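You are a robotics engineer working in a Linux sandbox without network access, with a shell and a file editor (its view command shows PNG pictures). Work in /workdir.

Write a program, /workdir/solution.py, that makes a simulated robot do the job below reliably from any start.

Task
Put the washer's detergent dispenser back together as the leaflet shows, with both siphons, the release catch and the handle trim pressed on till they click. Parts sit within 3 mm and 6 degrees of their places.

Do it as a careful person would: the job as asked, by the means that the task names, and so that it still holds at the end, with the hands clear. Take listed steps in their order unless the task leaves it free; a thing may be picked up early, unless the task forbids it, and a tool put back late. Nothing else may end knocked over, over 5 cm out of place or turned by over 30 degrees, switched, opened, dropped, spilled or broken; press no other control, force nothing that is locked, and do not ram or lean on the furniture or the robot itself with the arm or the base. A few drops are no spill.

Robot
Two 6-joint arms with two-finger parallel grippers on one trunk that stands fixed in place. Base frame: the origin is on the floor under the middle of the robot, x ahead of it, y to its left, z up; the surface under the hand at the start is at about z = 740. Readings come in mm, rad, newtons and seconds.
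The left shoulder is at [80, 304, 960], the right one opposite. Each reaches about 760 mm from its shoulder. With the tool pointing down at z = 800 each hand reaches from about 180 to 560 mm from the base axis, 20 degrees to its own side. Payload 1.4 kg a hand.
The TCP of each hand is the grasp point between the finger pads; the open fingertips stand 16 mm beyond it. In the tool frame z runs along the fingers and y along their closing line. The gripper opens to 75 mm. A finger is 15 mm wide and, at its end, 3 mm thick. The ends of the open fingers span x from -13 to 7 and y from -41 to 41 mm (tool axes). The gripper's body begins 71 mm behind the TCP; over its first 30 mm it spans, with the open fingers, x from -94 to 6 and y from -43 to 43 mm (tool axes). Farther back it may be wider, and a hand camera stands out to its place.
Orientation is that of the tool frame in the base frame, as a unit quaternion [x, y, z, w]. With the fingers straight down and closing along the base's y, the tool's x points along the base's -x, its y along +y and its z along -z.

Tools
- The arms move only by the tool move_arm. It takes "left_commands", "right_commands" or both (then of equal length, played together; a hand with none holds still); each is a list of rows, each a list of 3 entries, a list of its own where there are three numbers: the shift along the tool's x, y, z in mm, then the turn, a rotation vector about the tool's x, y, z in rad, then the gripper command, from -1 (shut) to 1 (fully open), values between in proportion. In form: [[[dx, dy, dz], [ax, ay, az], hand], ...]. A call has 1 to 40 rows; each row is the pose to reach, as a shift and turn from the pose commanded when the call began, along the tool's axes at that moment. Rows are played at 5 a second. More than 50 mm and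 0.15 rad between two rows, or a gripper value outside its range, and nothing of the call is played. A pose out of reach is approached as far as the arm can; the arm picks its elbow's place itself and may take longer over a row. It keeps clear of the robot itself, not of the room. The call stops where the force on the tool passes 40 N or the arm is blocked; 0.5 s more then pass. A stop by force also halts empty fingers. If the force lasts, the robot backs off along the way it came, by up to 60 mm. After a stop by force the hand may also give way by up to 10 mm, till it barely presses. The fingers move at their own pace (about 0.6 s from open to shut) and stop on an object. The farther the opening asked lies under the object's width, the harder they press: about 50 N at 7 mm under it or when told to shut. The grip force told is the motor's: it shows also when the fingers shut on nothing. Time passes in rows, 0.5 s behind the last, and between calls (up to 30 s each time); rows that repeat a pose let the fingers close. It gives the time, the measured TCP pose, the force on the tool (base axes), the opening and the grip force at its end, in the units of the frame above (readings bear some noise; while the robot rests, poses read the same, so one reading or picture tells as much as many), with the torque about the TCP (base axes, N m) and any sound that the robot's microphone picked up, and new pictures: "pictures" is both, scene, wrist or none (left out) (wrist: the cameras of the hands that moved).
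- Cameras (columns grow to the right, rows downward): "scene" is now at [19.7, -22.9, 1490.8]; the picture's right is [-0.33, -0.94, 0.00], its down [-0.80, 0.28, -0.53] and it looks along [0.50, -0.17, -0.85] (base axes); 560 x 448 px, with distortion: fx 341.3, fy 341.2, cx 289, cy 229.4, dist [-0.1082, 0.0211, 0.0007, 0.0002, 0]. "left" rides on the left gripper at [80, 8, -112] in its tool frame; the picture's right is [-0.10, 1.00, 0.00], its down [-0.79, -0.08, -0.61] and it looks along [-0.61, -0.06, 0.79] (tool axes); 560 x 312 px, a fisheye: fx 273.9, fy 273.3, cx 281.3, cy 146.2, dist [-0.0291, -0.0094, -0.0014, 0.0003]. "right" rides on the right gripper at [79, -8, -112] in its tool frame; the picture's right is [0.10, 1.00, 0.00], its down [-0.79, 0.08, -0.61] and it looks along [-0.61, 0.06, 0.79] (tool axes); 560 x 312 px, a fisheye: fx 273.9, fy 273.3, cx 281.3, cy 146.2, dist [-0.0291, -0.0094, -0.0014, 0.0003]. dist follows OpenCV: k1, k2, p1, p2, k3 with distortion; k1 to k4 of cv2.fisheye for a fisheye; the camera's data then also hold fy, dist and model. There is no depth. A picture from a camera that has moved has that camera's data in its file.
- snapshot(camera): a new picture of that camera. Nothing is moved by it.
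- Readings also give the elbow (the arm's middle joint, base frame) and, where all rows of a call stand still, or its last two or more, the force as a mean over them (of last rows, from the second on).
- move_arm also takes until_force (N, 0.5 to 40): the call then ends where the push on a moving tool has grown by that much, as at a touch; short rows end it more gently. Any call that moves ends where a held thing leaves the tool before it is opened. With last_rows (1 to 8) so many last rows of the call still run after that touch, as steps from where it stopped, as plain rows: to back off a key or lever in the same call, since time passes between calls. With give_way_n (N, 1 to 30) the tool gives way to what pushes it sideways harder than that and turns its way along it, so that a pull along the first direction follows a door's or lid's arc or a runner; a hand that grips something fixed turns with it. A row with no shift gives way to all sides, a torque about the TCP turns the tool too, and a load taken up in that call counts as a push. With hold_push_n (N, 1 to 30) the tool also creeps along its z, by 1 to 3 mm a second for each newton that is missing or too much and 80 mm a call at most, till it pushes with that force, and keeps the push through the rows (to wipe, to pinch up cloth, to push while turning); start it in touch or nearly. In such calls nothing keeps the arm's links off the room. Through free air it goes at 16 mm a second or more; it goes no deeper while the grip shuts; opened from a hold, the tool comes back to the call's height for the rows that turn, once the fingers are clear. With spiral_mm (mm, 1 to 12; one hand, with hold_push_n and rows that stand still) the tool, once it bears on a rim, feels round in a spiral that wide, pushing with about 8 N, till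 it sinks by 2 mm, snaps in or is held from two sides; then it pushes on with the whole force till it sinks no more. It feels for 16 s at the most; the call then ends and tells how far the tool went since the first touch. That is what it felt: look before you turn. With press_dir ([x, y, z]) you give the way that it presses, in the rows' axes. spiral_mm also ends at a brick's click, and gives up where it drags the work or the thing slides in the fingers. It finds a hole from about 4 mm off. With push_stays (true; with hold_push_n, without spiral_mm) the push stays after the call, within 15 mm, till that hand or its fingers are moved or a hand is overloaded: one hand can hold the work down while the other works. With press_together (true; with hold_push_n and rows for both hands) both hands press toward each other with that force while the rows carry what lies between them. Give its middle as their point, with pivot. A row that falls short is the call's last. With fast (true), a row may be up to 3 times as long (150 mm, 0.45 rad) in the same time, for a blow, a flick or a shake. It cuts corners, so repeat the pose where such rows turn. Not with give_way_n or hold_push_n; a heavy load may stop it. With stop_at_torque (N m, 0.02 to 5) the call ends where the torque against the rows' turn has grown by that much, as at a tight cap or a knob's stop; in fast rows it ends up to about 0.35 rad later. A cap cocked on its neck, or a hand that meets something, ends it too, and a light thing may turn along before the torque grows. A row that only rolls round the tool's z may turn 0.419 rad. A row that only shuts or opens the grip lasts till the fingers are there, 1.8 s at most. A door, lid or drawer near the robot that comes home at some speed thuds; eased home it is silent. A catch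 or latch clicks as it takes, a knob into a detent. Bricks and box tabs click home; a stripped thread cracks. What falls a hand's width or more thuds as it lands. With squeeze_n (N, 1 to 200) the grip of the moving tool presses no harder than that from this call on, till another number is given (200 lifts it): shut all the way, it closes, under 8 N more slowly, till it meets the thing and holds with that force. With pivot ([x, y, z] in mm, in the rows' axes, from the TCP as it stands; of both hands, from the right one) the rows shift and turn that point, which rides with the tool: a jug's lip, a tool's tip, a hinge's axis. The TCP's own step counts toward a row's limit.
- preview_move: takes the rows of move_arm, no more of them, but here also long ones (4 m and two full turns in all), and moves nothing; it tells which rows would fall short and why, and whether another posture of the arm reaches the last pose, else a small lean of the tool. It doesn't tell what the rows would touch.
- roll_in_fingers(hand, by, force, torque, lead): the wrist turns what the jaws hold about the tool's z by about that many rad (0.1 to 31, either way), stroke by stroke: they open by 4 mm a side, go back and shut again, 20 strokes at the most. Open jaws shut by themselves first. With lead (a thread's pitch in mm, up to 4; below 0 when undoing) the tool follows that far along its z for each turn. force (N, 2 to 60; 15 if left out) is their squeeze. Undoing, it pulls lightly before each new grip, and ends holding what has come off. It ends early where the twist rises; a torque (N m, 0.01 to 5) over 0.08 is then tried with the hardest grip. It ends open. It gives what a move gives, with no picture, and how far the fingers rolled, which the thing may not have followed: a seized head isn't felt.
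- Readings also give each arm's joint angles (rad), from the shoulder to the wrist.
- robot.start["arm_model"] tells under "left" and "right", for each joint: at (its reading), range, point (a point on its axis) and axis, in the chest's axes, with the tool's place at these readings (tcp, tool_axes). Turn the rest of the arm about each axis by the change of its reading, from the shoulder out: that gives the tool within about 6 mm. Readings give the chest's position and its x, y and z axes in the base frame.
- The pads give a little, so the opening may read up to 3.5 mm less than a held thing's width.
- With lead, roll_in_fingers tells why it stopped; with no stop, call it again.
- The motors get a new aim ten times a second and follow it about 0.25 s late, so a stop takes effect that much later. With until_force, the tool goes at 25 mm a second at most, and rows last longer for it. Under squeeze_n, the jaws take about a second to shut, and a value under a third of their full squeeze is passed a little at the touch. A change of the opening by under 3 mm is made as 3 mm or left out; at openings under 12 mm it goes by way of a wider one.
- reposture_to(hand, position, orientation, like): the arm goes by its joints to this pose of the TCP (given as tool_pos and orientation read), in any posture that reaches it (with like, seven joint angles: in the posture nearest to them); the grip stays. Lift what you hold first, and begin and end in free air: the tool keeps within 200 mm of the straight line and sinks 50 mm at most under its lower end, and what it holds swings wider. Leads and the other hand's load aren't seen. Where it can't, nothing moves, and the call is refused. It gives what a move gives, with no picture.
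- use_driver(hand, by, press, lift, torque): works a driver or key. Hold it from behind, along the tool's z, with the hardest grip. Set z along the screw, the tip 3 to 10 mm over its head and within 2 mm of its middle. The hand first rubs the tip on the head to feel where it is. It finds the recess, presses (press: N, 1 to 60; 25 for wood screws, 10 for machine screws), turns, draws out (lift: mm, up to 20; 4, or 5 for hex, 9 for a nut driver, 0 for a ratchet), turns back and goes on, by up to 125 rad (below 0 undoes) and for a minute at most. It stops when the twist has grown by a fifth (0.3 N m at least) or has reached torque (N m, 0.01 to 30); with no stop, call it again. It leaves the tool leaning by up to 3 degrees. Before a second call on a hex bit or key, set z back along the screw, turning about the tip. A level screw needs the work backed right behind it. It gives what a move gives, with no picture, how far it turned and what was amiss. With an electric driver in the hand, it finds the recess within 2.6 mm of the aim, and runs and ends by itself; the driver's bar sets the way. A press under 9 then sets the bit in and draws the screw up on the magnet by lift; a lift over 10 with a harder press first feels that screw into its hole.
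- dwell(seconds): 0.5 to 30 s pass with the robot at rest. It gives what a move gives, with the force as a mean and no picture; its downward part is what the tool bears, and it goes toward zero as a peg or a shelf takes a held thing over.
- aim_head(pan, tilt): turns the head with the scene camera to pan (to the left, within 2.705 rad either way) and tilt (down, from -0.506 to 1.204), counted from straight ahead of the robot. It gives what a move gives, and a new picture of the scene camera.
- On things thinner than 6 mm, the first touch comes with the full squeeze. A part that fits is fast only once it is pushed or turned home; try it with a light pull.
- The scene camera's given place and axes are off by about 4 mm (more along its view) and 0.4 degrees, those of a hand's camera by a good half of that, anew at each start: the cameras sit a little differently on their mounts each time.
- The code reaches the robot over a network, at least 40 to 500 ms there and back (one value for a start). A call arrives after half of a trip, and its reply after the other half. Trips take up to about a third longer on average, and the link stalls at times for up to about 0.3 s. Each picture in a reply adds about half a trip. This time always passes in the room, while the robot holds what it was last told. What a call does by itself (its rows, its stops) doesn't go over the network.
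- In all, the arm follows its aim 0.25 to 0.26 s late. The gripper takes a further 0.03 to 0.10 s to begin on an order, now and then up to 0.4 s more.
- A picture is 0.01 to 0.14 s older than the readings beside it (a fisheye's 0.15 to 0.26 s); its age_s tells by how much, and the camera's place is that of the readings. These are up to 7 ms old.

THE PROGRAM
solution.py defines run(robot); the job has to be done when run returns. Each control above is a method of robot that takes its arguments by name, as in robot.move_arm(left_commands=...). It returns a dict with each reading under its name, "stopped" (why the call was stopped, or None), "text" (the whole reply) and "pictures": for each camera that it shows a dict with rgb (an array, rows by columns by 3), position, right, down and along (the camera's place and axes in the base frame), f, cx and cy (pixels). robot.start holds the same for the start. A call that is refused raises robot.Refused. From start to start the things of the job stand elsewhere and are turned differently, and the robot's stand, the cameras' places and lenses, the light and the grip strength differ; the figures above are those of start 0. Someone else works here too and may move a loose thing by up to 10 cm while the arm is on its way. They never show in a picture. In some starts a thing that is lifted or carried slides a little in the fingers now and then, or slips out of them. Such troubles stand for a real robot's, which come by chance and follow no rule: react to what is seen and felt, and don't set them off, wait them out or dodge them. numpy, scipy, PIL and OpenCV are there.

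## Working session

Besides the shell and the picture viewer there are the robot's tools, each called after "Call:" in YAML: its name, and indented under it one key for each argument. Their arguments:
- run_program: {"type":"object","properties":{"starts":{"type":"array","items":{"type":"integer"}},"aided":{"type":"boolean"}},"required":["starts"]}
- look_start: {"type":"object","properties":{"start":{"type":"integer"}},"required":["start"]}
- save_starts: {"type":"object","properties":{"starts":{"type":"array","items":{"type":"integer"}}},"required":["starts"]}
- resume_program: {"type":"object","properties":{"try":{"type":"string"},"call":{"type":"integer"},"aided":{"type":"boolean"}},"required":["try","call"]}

Start 0 reads:
time: 0.0
left_tool_pos: [310.8, 363.5, 991.2]
left_orientation: [0.0, 1.0, 0.002, -0.005]
left_force: [0.3, 0.4, 0.3]
left_ft_torque: [-0.03, -0.01, 0.0]
left_gripper_width: 75.0
left_grasp_force: 0.0
left_joint angles: [-0.208, 0.12, 0.0, 1.656, 1.374, 1.578, -0.208]
left_elbow: [110.0, 310.9, 1222.0]
right_tool_pos: [322.0, -399.4, 969.8]
right_orientation: [-0.003, 1.0, -0.005, 0.004]
right_force: [0.4, -0.1, 0.3]
right_ft_torque: [-0.01, -0.02, 0.01]
right_gripper_width: 75.0
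right_grasp_force: 0.1
right_joint angles: [-0.309, 0.18, 0.0, 1.669, 1.285, 1.578, -0.316]
right_elbow: [124.1, -320.0, 1220.0]
chest position: [0.2, 0.1, 959.9]
chest axes: [[1.0, 0.0, 0.0], [0.0, 1.0, 0.0], [0.0, 0.0, 1.0]]
head pan, tilt: [-0.335, 1.012]
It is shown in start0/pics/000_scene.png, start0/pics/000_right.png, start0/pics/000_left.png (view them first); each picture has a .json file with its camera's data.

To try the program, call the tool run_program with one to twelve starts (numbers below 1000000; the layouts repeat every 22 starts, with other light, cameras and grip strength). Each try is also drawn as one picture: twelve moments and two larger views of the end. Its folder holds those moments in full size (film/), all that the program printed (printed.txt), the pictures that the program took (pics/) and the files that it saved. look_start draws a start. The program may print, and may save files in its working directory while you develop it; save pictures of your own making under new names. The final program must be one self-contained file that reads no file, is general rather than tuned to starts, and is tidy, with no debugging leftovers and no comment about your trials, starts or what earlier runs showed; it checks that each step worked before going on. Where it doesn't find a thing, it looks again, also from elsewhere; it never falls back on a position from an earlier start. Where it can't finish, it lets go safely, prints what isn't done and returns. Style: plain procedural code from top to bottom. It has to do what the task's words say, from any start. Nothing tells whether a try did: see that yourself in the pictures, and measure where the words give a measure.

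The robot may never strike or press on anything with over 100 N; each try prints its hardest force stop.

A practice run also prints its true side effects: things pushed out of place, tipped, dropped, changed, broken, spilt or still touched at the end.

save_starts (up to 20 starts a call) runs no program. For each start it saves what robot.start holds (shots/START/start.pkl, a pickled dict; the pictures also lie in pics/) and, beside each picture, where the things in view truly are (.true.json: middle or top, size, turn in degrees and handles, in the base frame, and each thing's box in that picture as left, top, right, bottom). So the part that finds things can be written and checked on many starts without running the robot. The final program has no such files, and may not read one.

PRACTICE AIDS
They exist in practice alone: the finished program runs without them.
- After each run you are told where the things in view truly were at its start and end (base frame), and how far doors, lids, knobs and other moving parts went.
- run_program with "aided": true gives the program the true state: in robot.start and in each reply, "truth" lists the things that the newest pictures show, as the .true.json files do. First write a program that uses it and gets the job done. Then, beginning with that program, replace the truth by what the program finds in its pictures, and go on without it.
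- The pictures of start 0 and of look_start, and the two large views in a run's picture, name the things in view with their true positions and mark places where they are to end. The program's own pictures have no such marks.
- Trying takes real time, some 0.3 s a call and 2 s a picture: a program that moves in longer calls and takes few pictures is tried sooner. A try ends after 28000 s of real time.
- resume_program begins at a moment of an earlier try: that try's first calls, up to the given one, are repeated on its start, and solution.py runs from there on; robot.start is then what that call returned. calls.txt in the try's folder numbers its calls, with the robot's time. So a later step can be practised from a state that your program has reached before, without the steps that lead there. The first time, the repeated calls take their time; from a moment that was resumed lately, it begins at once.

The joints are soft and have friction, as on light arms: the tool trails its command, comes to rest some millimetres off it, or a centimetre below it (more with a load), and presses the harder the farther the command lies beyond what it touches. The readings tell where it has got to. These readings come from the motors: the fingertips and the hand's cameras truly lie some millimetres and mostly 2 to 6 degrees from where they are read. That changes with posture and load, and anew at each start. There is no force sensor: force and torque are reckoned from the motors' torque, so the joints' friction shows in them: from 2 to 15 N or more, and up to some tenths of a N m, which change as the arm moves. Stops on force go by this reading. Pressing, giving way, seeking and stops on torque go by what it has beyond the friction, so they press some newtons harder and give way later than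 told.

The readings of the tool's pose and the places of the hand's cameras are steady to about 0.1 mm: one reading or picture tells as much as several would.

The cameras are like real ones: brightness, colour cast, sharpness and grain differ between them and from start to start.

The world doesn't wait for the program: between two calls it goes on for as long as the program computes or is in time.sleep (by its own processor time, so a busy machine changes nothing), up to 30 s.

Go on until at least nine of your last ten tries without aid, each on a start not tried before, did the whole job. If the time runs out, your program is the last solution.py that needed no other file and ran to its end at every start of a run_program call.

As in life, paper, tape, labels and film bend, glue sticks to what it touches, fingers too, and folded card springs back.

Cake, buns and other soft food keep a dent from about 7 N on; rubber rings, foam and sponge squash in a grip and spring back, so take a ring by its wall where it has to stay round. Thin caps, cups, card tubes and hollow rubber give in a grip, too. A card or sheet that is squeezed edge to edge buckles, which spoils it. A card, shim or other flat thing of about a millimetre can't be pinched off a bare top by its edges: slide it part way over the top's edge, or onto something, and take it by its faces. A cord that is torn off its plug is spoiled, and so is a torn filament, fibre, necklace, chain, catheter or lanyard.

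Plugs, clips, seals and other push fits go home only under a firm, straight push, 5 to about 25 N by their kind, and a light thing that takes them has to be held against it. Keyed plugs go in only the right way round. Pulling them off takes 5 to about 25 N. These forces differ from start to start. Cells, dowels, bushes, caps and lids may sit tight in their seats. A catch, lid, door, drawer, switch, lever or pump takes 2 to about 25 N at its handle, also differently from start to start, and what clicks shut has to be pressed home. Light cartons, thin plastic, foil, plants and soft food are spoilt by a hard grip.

```bash
cd /workdir; ls -laR . | head -50; cat start0/pics/*.json; nproc; free -g; python3 -c "import cv2, scipy, numpy; print(cv2.__version__, scipy.__version__, numpy.__version__)"; pip list 2>/dev/null
```

```text
.:
total 16
drwxr-xr-x  4 agent agent 4096 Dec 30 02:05 .
drwxr-xr-x 22 root  root  4096 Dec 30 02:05 ..
drwxr-xr-x  2 agent agent 4096 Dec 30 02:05 pics
drwxr-xr-x  3 agent agent 4096 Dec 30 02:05 start0

./pics:
total 8
drwxr-xr-x 2 agent agent 4096 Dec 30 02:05 .
drwxr-xr-x 4 agent agent 4096 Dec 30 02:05 ..

./start0:
total 12
drwxr-xr-x 3 agent agent 4096 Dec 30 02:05 .
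drwxr-xr-x 4 agent agent 4096 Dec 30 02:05 ..
drwxr-xr-x 2 agent agent 4096 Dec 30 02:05 pics

./start0/pics:
total 876
drwxr-xr-x 2 agent agent   4096 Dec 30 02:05 .
drwxr-xr-x 3 agent agent   4096 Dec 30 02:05 ..
-rw-r--r-- 1 agent agent    275 Jan  1  1970 000_left.json
-rw-r--r-- 1 agent agent 264966 Jan  1  1970 000_left.png
-rw-r--r-- 1 agent agent    275 Jan  1  1970 000_right.json
-rw-r--r-- 1 agent agent 216847 Jan  1  1970 000_right.png
-rw-r--r-- 1 agent agent    271 Jan  1  1970 000_scene.json
-rw-r--r-- 1 agent agent 391106 Jan  1  1970 000_scene.png
{"position": [232.3, 370.2, 1102.6], "right": [0.0966, 0.9953, 0.0031], "down": [0.7936, -0.0789, 0.6033], "along": [0.6007, -0.0558, -0.7975], "f": 273.9, "cx": 281.3, "cy": 146.2, "fy": 273.3, "dist": [-0.0291, -0.0094, -0.0014, 0.0003], "model": "fisheye", "age_s": 0.185}{"position": [241.6, -405.6, 1081.8], "right": [-0.105, 0.9944, -0.0111], "down": [0.7833, 0.0895, 0.6152], "along": [0.6128, 0.0558, -0.7883], "f": 273.9, "cx": 281.3, "cy": 146.2, "fy": 273.3, "dist": [-0.0291, -0.0094, -0.0014, 0.0003], "model": "fisheye", "age_s": 0.227}{"position": [19.7, -22.9, 1490.8], "right": [-0.3296, -0.9441, 0.0], "down": [-0.8009, 0.2796, -0.5296], "along": [0.5, -0.1745, -0.8483], "f": 341.3, "cx": 289.0, "cy": 229.4, "fy": 341.2, "dist": [-0.1082, 0.0211, 0.0007, 0.0002, 0], "model": "radial", "age_s": 0.073}2
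               total        used        free      shared  buff/cache   available
Mem:               3           0           3           0           0           3
Swap:              0           0           0
4.12.0 1.16.1 2.3.5
```

View /workdir/start0/pics/000_scene.png

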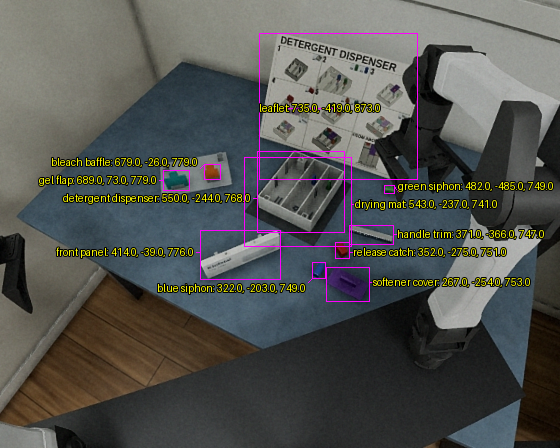

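View /workdir/start0/pics/000_right.png

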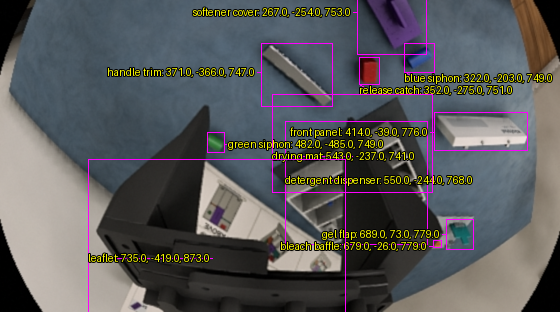

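View /workdir/start0/pics/000_left.png

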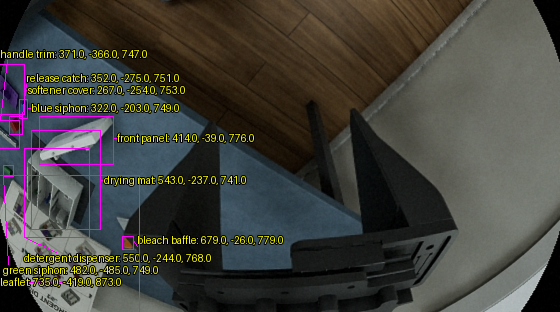

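Call:
save_starts:
  starts: [0,1,2,3,4,5,6,7,8,9,10,11,12,13,14,15,16,17,18,19]

```text
shots/0: start.pkl, pics/000_scene.true.json, pics/000_right.true.json, pics/000_left.true.json
shots/1: start.pkl, pics/000_scene.true.json, pics/000_right.true.json, pics/000_left.true.json
shots/2: start.pkl, pics/000_scene.true.json, pics/000_right.true.json, pics/000_left.true.json
shots/3: start.pkl, pics/000_scene.true.json, pics/000_right.true.json, pics/000_left.true.json
shots/4: start.pkl, pics/000_scene.true.json, pics/000_right.true.json, pics/000_left.true.json
shots/5: start.pkl, pics/000_scene.true.json, pics/000_right.true.json, pics/000_left.true.json
shots/6: start.pkl, pics/000_scene.true.json, pics/000_right.true.json, pics/000_left.true.json
shots/7: start.pkl, pics/000_scene.true.json, pics/000_right.true.json, pics/000_left.true.json
shots/8: start.pkl, pics/000_scene.true.json, pics/000_right.true.json, pics/000_left.true.json
shots/9: start.pkl, pics/000_scene.true.json, pics/000_right.true.json, pics/000_left.true.json
shots/10: start.pkl, pics/000_scene.true.json, pics/000_right.true.json, pics/000_left.true.json
shots/11: start.pkl, pics/000_scene.true.json, pics/000_right.true.json, pics/000_left.true.json
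shots/12: start.pkl, pics/000_scene.true.json, pics/000_right.true.json, pics/000_left.true.json
shots/13: start.pkl, pics/000_scene.true.json, pics/000_right.true.json, pics/000_left.true.json
shots/14: start.pkl, pics/000_scene.true.json, pics/000_right.true.json, pics/000_left.true.json
shots/15: start.pkl, pics/000_scene.true.json, pics/000_right.true.json, pics/000_left.true.json
shots/16: start.pkl, pics/000_scene.true.json, pics/000_right.true.json, pics/000_left.true.json
shots/17: start.pkl, pics/000_scene.true.json, pics/000_right.true.json, pics/000_left.true.json
shots/18: start.pkl, pics/000_scene.true.json, pics/000_right.true.json, pics/000_left.true.json
shots/19: start.pkl, pics/000_scene.true.json, pics/000_right.true.json, pics/000_left.true.json
```

Call:
look_start:
  start: 1

```text
time: 0.0
left_tool_pos: [348.9, 189.2, 969.7]
left_orientation: [0.001, 1.0, 0.001, 0.005]
left_force: [0.6, 0.5, 0.2]
left_ft_torque: [-0.01, -0.01, -0.01]
left_gripper_width: 75.0
left_grasp_force: 0.0
left_joint angles: [0.323, 0.293, 0.0, 1.527, 1.312, 1.576, 0.323]
left_elbow: [151.1, 269.0, 1213.1]
right_tool_pos: [321.7, -90.2, 969.5]
right_orientation: [-0.002, 1.0, -0.002, 0.002]
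right_force: [0.3, -0.1, 0.3]
right_ft_torque: [0.0, 0.02, -0.01]
right_gripper_width: 75.0
right_grasp_force: 0.1
right_joint angles: [0.604, 0.382, 0.0, 1.408, 1.349, 1.576, 0.6]
right_elbow: [157.9, -232.9, 1204.9]
chest position: [0.1, 0.1, 960.1]
chest axes: [[1.0, -0.0002, 0.0], [0.0002, 1.0, 0.0], [0.0, 0.0, 1.0]]
head pan, tilt: [0.129, 0.974]
pictures: runs/002_start1/pics/000_scene.png, runs/002_start1/pics/000_right.png, runs/002_start1/pics/000_left.png
```

```bash
cd /workdir; ls -R shots/0 runs; cat shots/0/pics/000_scene.true.json; python3 -c "
import pickle
s=pickle.load(open('shots/0/start.pkl','rb'))
for k,v in s.items():
    if k=='pictures':
        for c,p in v.items(): print(c,{a:(b if a!='rgb' else b.shape) for a,b in p.items()})
    else: print(k,repr(v))
"
```

```text
runs:
002_start1

runs/002_start1:
pics

runs/002_start1/pics:
000_left.json
000_left.png
000_right.json
000_right.png
000_scene.json
000_scene.png

shots/0:
pics
start.pkl

shots/0/pics:
000_left.json
000_left.png
000_left.true.json
000_right.json
000_right.png
000_right.true.json
000_scene.json
000_scene.png
000_scene.true.json
{"time_s": 0.0, "things": [{"name": "detergent dispenser", "centre": [550.0, -244.0, 768.0], "size": [156.0, 190.0, 50.0], "yaw": -140.0, "tilt": 0, "foot_top_z": [743.0, 793.0], "box": [257, 151, 344, 232]}, {"name": "gel flap", "centre": [689.0, 73.0, 779.0], "size": [60.0, 4.0, 65.0], "yaw": -95.0, "tilt": 0, "foot_top_z": [746.0, 811.0], "box": [163, 170, 189, 190]}, {"name": "bleach baffle", "centre": [679.0, -26.0, 779.0], "size": [38.0, 4.0, 65.0], "yaw": -95.0, "tilt": 0, "foot_top_z": [746.0, 811.0], "box": [204, 164, 220, 179]}, {"name": "softener cover", "centre": [267.0, -254.0, 753.0], "size": [49.0, 90.0, 26.0], "yaw": -50.0, "tilt": 0, "foot_top_z":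 [740.0, 766.0], "box": [326, 267, 369, 301]}, {"name": "front panel", "centre": [414.0, -39.0, 776.0], "size": [190.0, 29.0, 73.0], "yaw": -84.0, "tilt": 0, "foot_top_z": [740.0, 813.0], "box": [200, 230, 280, 279]}, {"name": "blue siphon", "centre": [322.0, -203.0, 749.0], "size": [18.0, 18.0, 35.0], "yaw": -49.0, "tilt": 89, "foot_top_z": [740.0, 758.0], "box": [312, 262, 325, 278]}, {"name": "green siphon", "centre": [482.0, -485.0, 749.0], "size": [18.0, 18.0, 35.0], "yaw": 57.0, "tilt": 89, "foot_top_z": [740.0, 758.0], "box": [384, 185, 394, 193]}, {"name": "release catch", "centre": [352.0, -275.0, 751.0], "size": [30.0, 19.0, 22.0], "yaw": -170.0, "tilt": 0, "foot_top_z": [740.0, 762.0], "box": [335, 242, 349, 258]}, {"name": "handle trim", "centre": [371.0, -366.0, 747.0], "size": [110.0, 16.0, 14.0], "yaw": 52.0, "tilt": 0, "foot_top_z": [740.0, 754.0], "box": [349, 225, 393, 244]}, {"name": "drying mat", "centre": [543.0, -237.0, 741.0], "size": [210.0, 230.0, 3.0], "yaw": -140.0, "tilt": 0, "foot_top_z": [740.0, 743.0], "box": [244, 157, 351, 246]}, {"name": "leaflet", "centre": [735.0, -419.0, 873.0], "size": [420.0, 193.0, 265.0], "yaw": -133.0, "tilt": 0, "foot_top_z": [740.0, 1005.0], "box": [259, 33, 417, 179]}]}stopped None
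text 'time: 0.0\nleft_tool_pos: [310.8, 363.5, 991.2]\nleft_orientation: [0.0, 1.0, 0.002, -0.005]\nleft_force: [0.3, 0.4, 0.3]\nleft_ft_torque: [-0.03, -0.01, 0.0]\nleft_gripper_width: 75.0\nleft_grasp_force: 0.0\nleft_joint angles: [-0.208, 0.12, 0.0, 1.656, 1.374, 1.578, -0.208]\nleft_elbow: [110.0, 310.9, 1222.0]\nright_tool_pos: [322.0, -399.4, 969.8]\nright_orientation: [-0.003, 1.0, -0.005, 0.004]\nright_force: [0.4, -0.1, 0.3]\nright_ft_torque: [-0.01, -0.02, 0.01]\nright_gripper_width: 75.0\nright_grasp_force: 0.1\nright_joint angles: [-0.309, 0.18, 0.0, 1.669, 1.285, 1.578, -0.316]\nright_elbow: [124.1, -320.0, 1220.0]\nchest position: [0.2, 0.1, 959.9]\nchest axes: [[1.0, 0.0, 0.0], [0.0, 1.0, 0.0], [0.0, 0.0, 1.0]]\nhead pan, tilt: [-0.335, 1.012]'
time 0.0
left_tool_pos [310.8, 363.5, 991.2]
left_orientation [0.0, 1.0, 0.002, -0.005]
left_force [0.3, 0.4, 0.3]
left_ft_torque [-0.03, -0.01, 0.0]
left_gripper_width 75.0
left_grasp_force 0.0
left_joint angles [-0.208, 0.12, 0.0, 1.656, 1.374, 1.578, -0.208]
left_elbow [110.0, 310.9, 1222.0]
right_tool_pos [322.0, -399.4, 969.8]
right_orientation [-0.003, 1.0, -0.005, 0.004]
right_force [0.4, -0.1, 0.3]
right_ft_torque [-0.01, -0.02, 0.01]
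right_gripper_width 75.0
right_grasp_force 0.1
right_joint angles [-0.309, 0.18, 0.0, 1.669, 1.285, 1.578, -0.316]
right_elbow [124.1, -320.0, 1220.0]
chest position [0.2, 0.1, 959.9]
chest axes [[1.0, 0.0, 0.0], [0.0, 1.0, 0.0], [0.0, 0.0, 1.0]]
head pan, tilt [-0.335, 1.012]
scene {'position': array([  19.7,  -22.9, 1490.8]), 'right': array([-0.3296, -0.9441,  0.    ]), 'down': array([-0.8009,  0.2796, -0.5296]), 'along': array([ 0.5   , -0.1745, -0.8483]), 'f': 341.3, 'cx': 289.0, 'cy': 229.4, 'fy': 341.2, 'dist': array([-0.1082,  0.0211,  0.0007,  0.0002,  0.    ]), 'model': 'radial', 'age_s': 0.073, 'rgb': (448, 560, 3)}
right {'position': array([ 241.6, -405.6, 1081.8]), 'right': array([-0.105 ,  0.9944, -0.0111]), 'down': array([0.7833, 0.0895, 0.6152]), 'along': array([ 0.6128,  0.0558, -0.7883]), 'f': 273.9, 'cx': 281.3, 'cy': 146.2, 'fy': 273.3, 'dist': array([-0.0291, -0.0094, -0.0014,  0.0003]), 'model': 'fisheye', 'age_s': 0.227, 'rgb': (312, 560, 3)}
left {'position': array([ 232.3,  370.2, 1102.6]), 'right': array([0.0966, 0.9953, 0.0031]), 'down': array([ 0.7936, -0.0789,  0.6033]), 'along': array([ 0.6007, -0.0558, -0.7975]), 'f': 273.9, 'cx': 281.3, 'cy': 146.2, 'fy': 273.3, 'dist': array([-0.0291, -0.0094, -0.0014,  0.0003]), 'model': 'fisheye', 'age_s': 0.185, 'rgb': (312, 560, 3)}
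arm_model {'left': {'at': [-0.20857, 0.1199, 0.0, 1.65579, 1.37445, 1.57778, -0.20839], 'range': [[-2.58309, 3.01942], [-1.53589, 2.05949], [0.0, 0.0], [0.03491, 3.05433], [-1.53589, 1.53589], [0.03491, 3.10669], [-2.05949, 2.05949]], 'point': [[60.0, 300.0, -40.9], [79.6, 304.1, 0.0], [79.6, 304.1, 0.0], [110.5, 310.7, 262.1], [357.1, 362.8, 271.0], [395.1, 370.9, 196.7], [356.1, 362.9, 161.7]], 'axis': [[0.0, 0.0, -1.0], [-0.207, 0.9783, 0.0], [0.0, 0.0, 0.0], [-0.207, 0.9783, 0.0], [-0.207, 0.9783, 0.0], [0.9783, 0.207, -0.0084], [0.0097, -0.0051, 0.9999]], 'slides': [False, False, False, False, False, False, False], 'tcp': [310.9, 363.6, 31.2], 'tool_axes': [[-1.0, -0.0002, 0.0097], [-0.0001, 1.0, 0.0051], [-0.0097, 0.0051, -0.9999]]}, 'right': {'at': [-0.30892, 0.18012, 0.0, 1.66819, 1.28386, 1.57848, -0.31608], 'range': [[-2.58309, 3.01942], [-1.53589, 2.05949], [0.0, 0.0], [0.03491, 3.05433], [-1.53589, 1.53589], [0.03491, 3.10669], [-2.05949, 2.05949]], 'point': [[60.0, -300.0, -40.9], [79.1, -306.1, 0.0], [79.1, -306.1, 0.0], [124.1, -320.4, 259.7], [364.3, -397.1, 250.3], [402.5, -409.3, 176.6], [365.1, -397.6, 141.0]], 'axis': [[0.0, 0.0, 1.0], [0.304, 0.9527, 0.0], [0.0, 0.0, 0.0], [0.304, 0.9527, 0.0], [0.304, 0.9527, 0.0], [-0.9526, 0.304, -0.0092], [0.0065, -0.0101, -0.9999]], 'slides': [False, False, False, False, False, False, False], 'tcp': [322.0, -399.3, 9.7], 'tool_axes': [[-1.0, -0.0071, -0.0064], [-0.0071, 0.9999, -0.0101], [0.0065, -0.0101, -0.9999]]}}
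```

Call:
save_starts:
  starts: [20,21,22,23]

```text
shots/20: start.pkl, pics/000_scene.true.json, pics/000_right.true.json, pics/000_left.true.json
shots/21: start.pkl, pics/000_scene.true.json, pics/000_right.true.json, pics/000_left.true.json
shots/22: start.pkl, pics/000_scene.true.json, pics/000_right.true.json, pics/000_left.true.json
shots/23: start.pkl, pics/000_scene.true.json, pics/000_right.true.json, pics/000_left.true.json
```

```bash
cd /workdir; mkdir -p tmp; python3 -c "
import pickle,json,numpy as np,cv2
for g in range(4):
    ims=[]
    for i in range(g*6,g*6+6):
        im=cv2.imread(f'shots/{i}/pics/000_scene.png')
        cv2.putText(im,str(i),(5,25),0,1,(0,255,255),2)
        ims.append(im)
    cv2.imwrite(f'tmp/m{g}.png',np.vstack([np.hstack(ims[:3]),np.hstack(ims[3:])]))
for i in range(24):
    d={}
    for c in ['scene','left','right']:
        for t in json.load(open(f'shots/{i}/pics/000_{c}.true.json'))['things']:
            d[t['name']]=t
    print('---',i)
    for n,t in d.items(): print('  ',n,[int(x) for x in t['centre']],[int(x) for x in t['size']],t['yaw'],t['tilt'],t['foot_top_z'], {k:v for k,v in t.items() if k not in ('name','centre','size','yaw','tilt','foot_top_z','box')} or '')
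" > tmp/all.txt; head -100 tmp/all.txt
```

```text
--- 0
   detergent dispenser [550, -244, 768] [156, 190, 50] -140.0 0 [743.0, 793.0] 
   gel flap [689, 73, 779] [60, 4, 65] -95.0 0 [746.0, 811.0] 
   bleach baffle [679, -26, 779] [38, 4, 65] -95.0 0 [746.0, 811.0] 
   softener cover [267, -254, 753] [49, 90, 26] -50.0 0 [740.0, 766.0] 
   front panel [414, -39, 776] [190, 29, 73] -84.0 0 [740.0, 813.0] 
   blue siphon [322, -203, 749] [18, 18, 35] -49.0 89 [740.0, 758.0] 
   green siphon [482, -485, 749] [18, 18, 35] 57.0 89 [740.0, 758.0] 
   release catch [352, -275, 751] [30, 19, 22] -170.0 0 [740.0, 762.0] 
   handle trim [371, -366, 747] [110, 16, 14] 52.0 0 [740.0, 754.0] 
   drying mat [543, -237, 741] [210, 230, 3] -140.0 0 [740.0, 743.0] 
   leaflet [735, -419, 873] [420, 193, 265] -133.0 0 [740.0, 1005.0] 
--- 1
   detergent dispenser [655, 49, 768] [156, 190, 50] -85.0 0 [743.0, 793.0] 
   gel flap [526, 383, 779] [60, 4, 65] -81.0 0 [746.0, 811.0] 
   bleach baffle [541, 284, 779] [38, 4, 65] -81.0 0 [746.0, 811.0] 
   softener cover [610, -133, 753] [49, 90, 26] 107.0 0 [740.0, 766.0] 
   front panel [672, 364, 781] [190, 29, 73] -161.0 3 [740.0, 822.0] 
   blue siphon [459, 174, 749] [18, 18, 35] 150.0 89 [740.0, 758.0] 
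   green siphon [499, -248, 749] [18, 18, 35] -127.0 89 [740.0, 758.0] 
   release catch [484, 32, 751] [30, 19, 22] 166.0 0 [740.0, 762.0] 
   handle trim [382, 71, 747] [110, 16, 14] 121.0 0 [740.0, 754.0] 
   slotted rest [573, 340, 750] [200, 130, 20] -81.0 0 [740.0, 760.0] 
   drying mat [645, 48, 741] [210, 230, 3] -85.0 0 [740.0, 743.0] 
--- 2
   detergent dispenser [430, -264, 767] [156, 190, 50] -92.0 1 [740.0, 795.0] 
   gel flap [455, 29, 779] [60, 4, 65] -84.0 0 [746.0, 811.0] 
   bleach baffle [466, -71, 779] [38, 4, 65] -84.0 0 [746.0, 811.0] 
   softener cover [380, -391, 753] [49, 90, 26] 95.0 0 [740.0, 766.0] 
   front panel [656, 53, 776] [190, 29, 73] -70.0 0 [740.0, 813.0] 
   blue siphon [375, -112, 749] [18, 18, 35] 23.0 89 [740.0, 758.0] 
   green siphon [610, -553, 749] [18, 18, 35] -177.0 89 [740.0, 758.0] 
   release catch [429, -456, 751] [30, 19, 22] -166.0 0 [740.0, 762.0] 
   handle trim [381, -530, 747] [110, 16, 14] 93.0 0 [740.0, 754.0] 
   drying mat [574, -283, 741] [210, 230, 3] -93.0 0 [740.0, 743.0] 
--- 3
   detergent dispenser [607, -45, 768] [156, 190, 50] -87.0 0 [743.0, 793.0] 
   gel flap [485, 254, 779] [60, 4, 65] -103.0 0 [746.0, 811.0] 
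   bleach baffle [462, 156, 779] [38, 4, 65] -103.0 0 [746.0, 811.0] 
   softener cover [528, -300, 753] [49, 90, 26] -162.0 0 [740.0, 766.0] 
   front panel [556, 314, 781] [190, 29, 73] 65.0 3 [740.0, 823.0] 
   blue siphon [402, -3, 749] [18, 18, 35] -168.0 89 [740.0, 758.0] 
   green siphon [462, -192, 749] [18, 18, 35] 49.0 89 [740.0, 758.0] 
   release catch [391, -265, 751] [30, 19, 22] -23.0 0 [740.0, 762.0] 
   handle trim [699, -233, 747] [110, 16, 14] -66.0 0 [740.0, 754.0] 
   slotted rest [513, 196, 750] [200, 130, 20] -103.0 0 [740.0, 760.0] 
   drying mat [597, -45, 741] [210, 230, 3] -87.0 0 [740.0, 743.0] 
--- 4
   detergent dispenser [582, -5, 768] [156, 190, 50] -84.0 0 [743.0, 793.0] 
   gel flap [433, 278, 779] [60, 4, 65] -82.0 0 [746.0, 811.0] 
   bleach baffle [447, 178, 779] [38, 4, 65] -82.0 0 [746.0, 811.0] 
   softener cover [639, -288, 753] [49, 90, 26] 117.0 0 [740.0, 766.0] 
   front panel [597, 282, 780] [190, 29, 73] 24.0 2 [740.0, 820.0] 
   blue siphon [436, -276, 749] [18, 18, 35] -160.0 89 [740.0, 758.0] 
   green siphon [511, -207, 749] [18, 18, 35] 104.0 89 [740.0, 758.0] 
   release catch [402, 85, 751] [30, 19, 22] 24.0 0 [740.0, 762.0] 
   handle trim [407, -167, 747] [110, 16, 14] -101.0 0 [740.0, 754.0] 
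   slotted rest [480, 233, 750] [200, 130, 20] -82.0 0 [740.0, 760.0] 
--- 5
   detergent dispenser [564, 111, 768] [156, 190, 50] -89.0 0 [743.0, 793.0] 
   gel flap [420, 458, 779] [60, 4, 65] -101.0 0 [746.0, 811.0] 
   bleach baffle [401, 360, 779] [38, 4, 65] -101.0 0 [746.0, 811.0] 
   softener cover [461, -171, 753] [49, 90, 26] -9.0 0 [740.0, 766.0] 
   front panel [555, 360, 781] [190, 29, 73] -176.0 3 [740.0, 821.0] 
   blue siphon [571, -73, 749] [18, 18, 35] -57.0 89 [740.0, 758.0] 
   green siphon [410, 42, 749] [18, 18, 35] 95.0 89 [740.0, 758.0] 
   release catch [493, -45, 751] [30, 19, 22] 32.0 0 [740.0, 762.0] 
   handle trim [665, -159, 747] [110, 16, 14] 30.0 0 [740.0, 754.0] 
   slotted rest [450, 401, 750] [200, 130, 20] -101.0 0 [740.0, 760.0] 
   drying mat [554, 111, 741] [210, 230, 3] -89.0 0 [740.0, 743.0] 
--- 6
   detergent dispenser [353, -256, 767] [156, 190, 50] -178.0 1 [740.0, 794.0] 
   gel flap [483, 100, 779] [60, 4, 65] -95.0 0 [746.0, 811.0] 
   bleach baffle [475, 0, 779] [38, 4, 65] -95.0 0 [746.0, 811.0] 
   softener cover [619, -668, 753] [49, 90, 26] -111.0 0 [740.0, 766.0] 
   front panel [621, 105, 776] [190, 29, 73] 125.0 0 [740.0, 813.0] 
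   blue siphon [538, -403, 749] [18, 18, 35] -151.0 89 [740.0, 758.0] 
   green siphon [465, -425, 749] [18, 18, 35] 145.0 89 [740.0, 758.0] 
   release catch [421, -555, 751] [30, 19, 22] 116.0 0 [740.0, 762.0] 
   handle trim [631, -319, 750] [110, 16, 14] -90.0 0 [743.0, 757.0] 
--- 7
   detergent dispenser [580, 100, 768] [156, 190, 50] -90.0 0 [743.0, 793.0] 
   gel flap [535, 426, 779] [60, 4, 65] -104.0 0 [746.0, 811.0] 
   bleach baffle [512, 329, 779] [38, 4, 65] -104.0 0 [746.0, 811.0] 
   softener cover [607, -80, 753] [49, 90, 26] -105.0 0 [740.0, 766.0] 
   front panel [344, 288, 776] [190, 29, 73] 71.0 0 [740.0, 813.0] 
   blue siphon [380, 10, 749] [18, 18, 35] 17.0 89 [740.0, 758.0] 
   green siphon [364, 78, 749] [18, 18, 35] -30.0 89 [740.0, 758.0] 
   release catch [409, 138, 751] [30, 19, 22] -176.0 0 [740.0, 762.0] 
   handle trim [669, -241, 747] [110, 16, 14] -66.0 0 [740.0, 754.0] 
   slotted rest [562, 368, 750] [200, 130, 20] -104.0 0 [740.0, 760.0] 
   drying mat [570, 100, 741] [210, 230, 3] -90.0 0 [740.0, 743.0] 
--- 8
   detergent dispenser [567, 33, 768] [156, 190, 50] -97.0 0 [743.0, 793.0] 
   gel flap [427, 368, 779] [60, 4, 65] -119.0 0 [746.0, 811.0] 
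   bleach baffle [378, 281, 779] [38, 4, 65] -119.0 0 [746.0, 811.0] 
   softener cover [320, -190, 753] [49, 90, 26] -114.0 0 [740.0, 766.0] 
   front panel [490, 378, 782] [190, 29, 73] -109.0 0 [746.0, 819.0] 
   blue siphon [560, -231, 749] [18, 18, 35] 8.0 89 [740.0, 758.0] 
   green siphon [488, -316, 749] [18, 18, 35] 115.0 89 [740.0, 758.0] 
```

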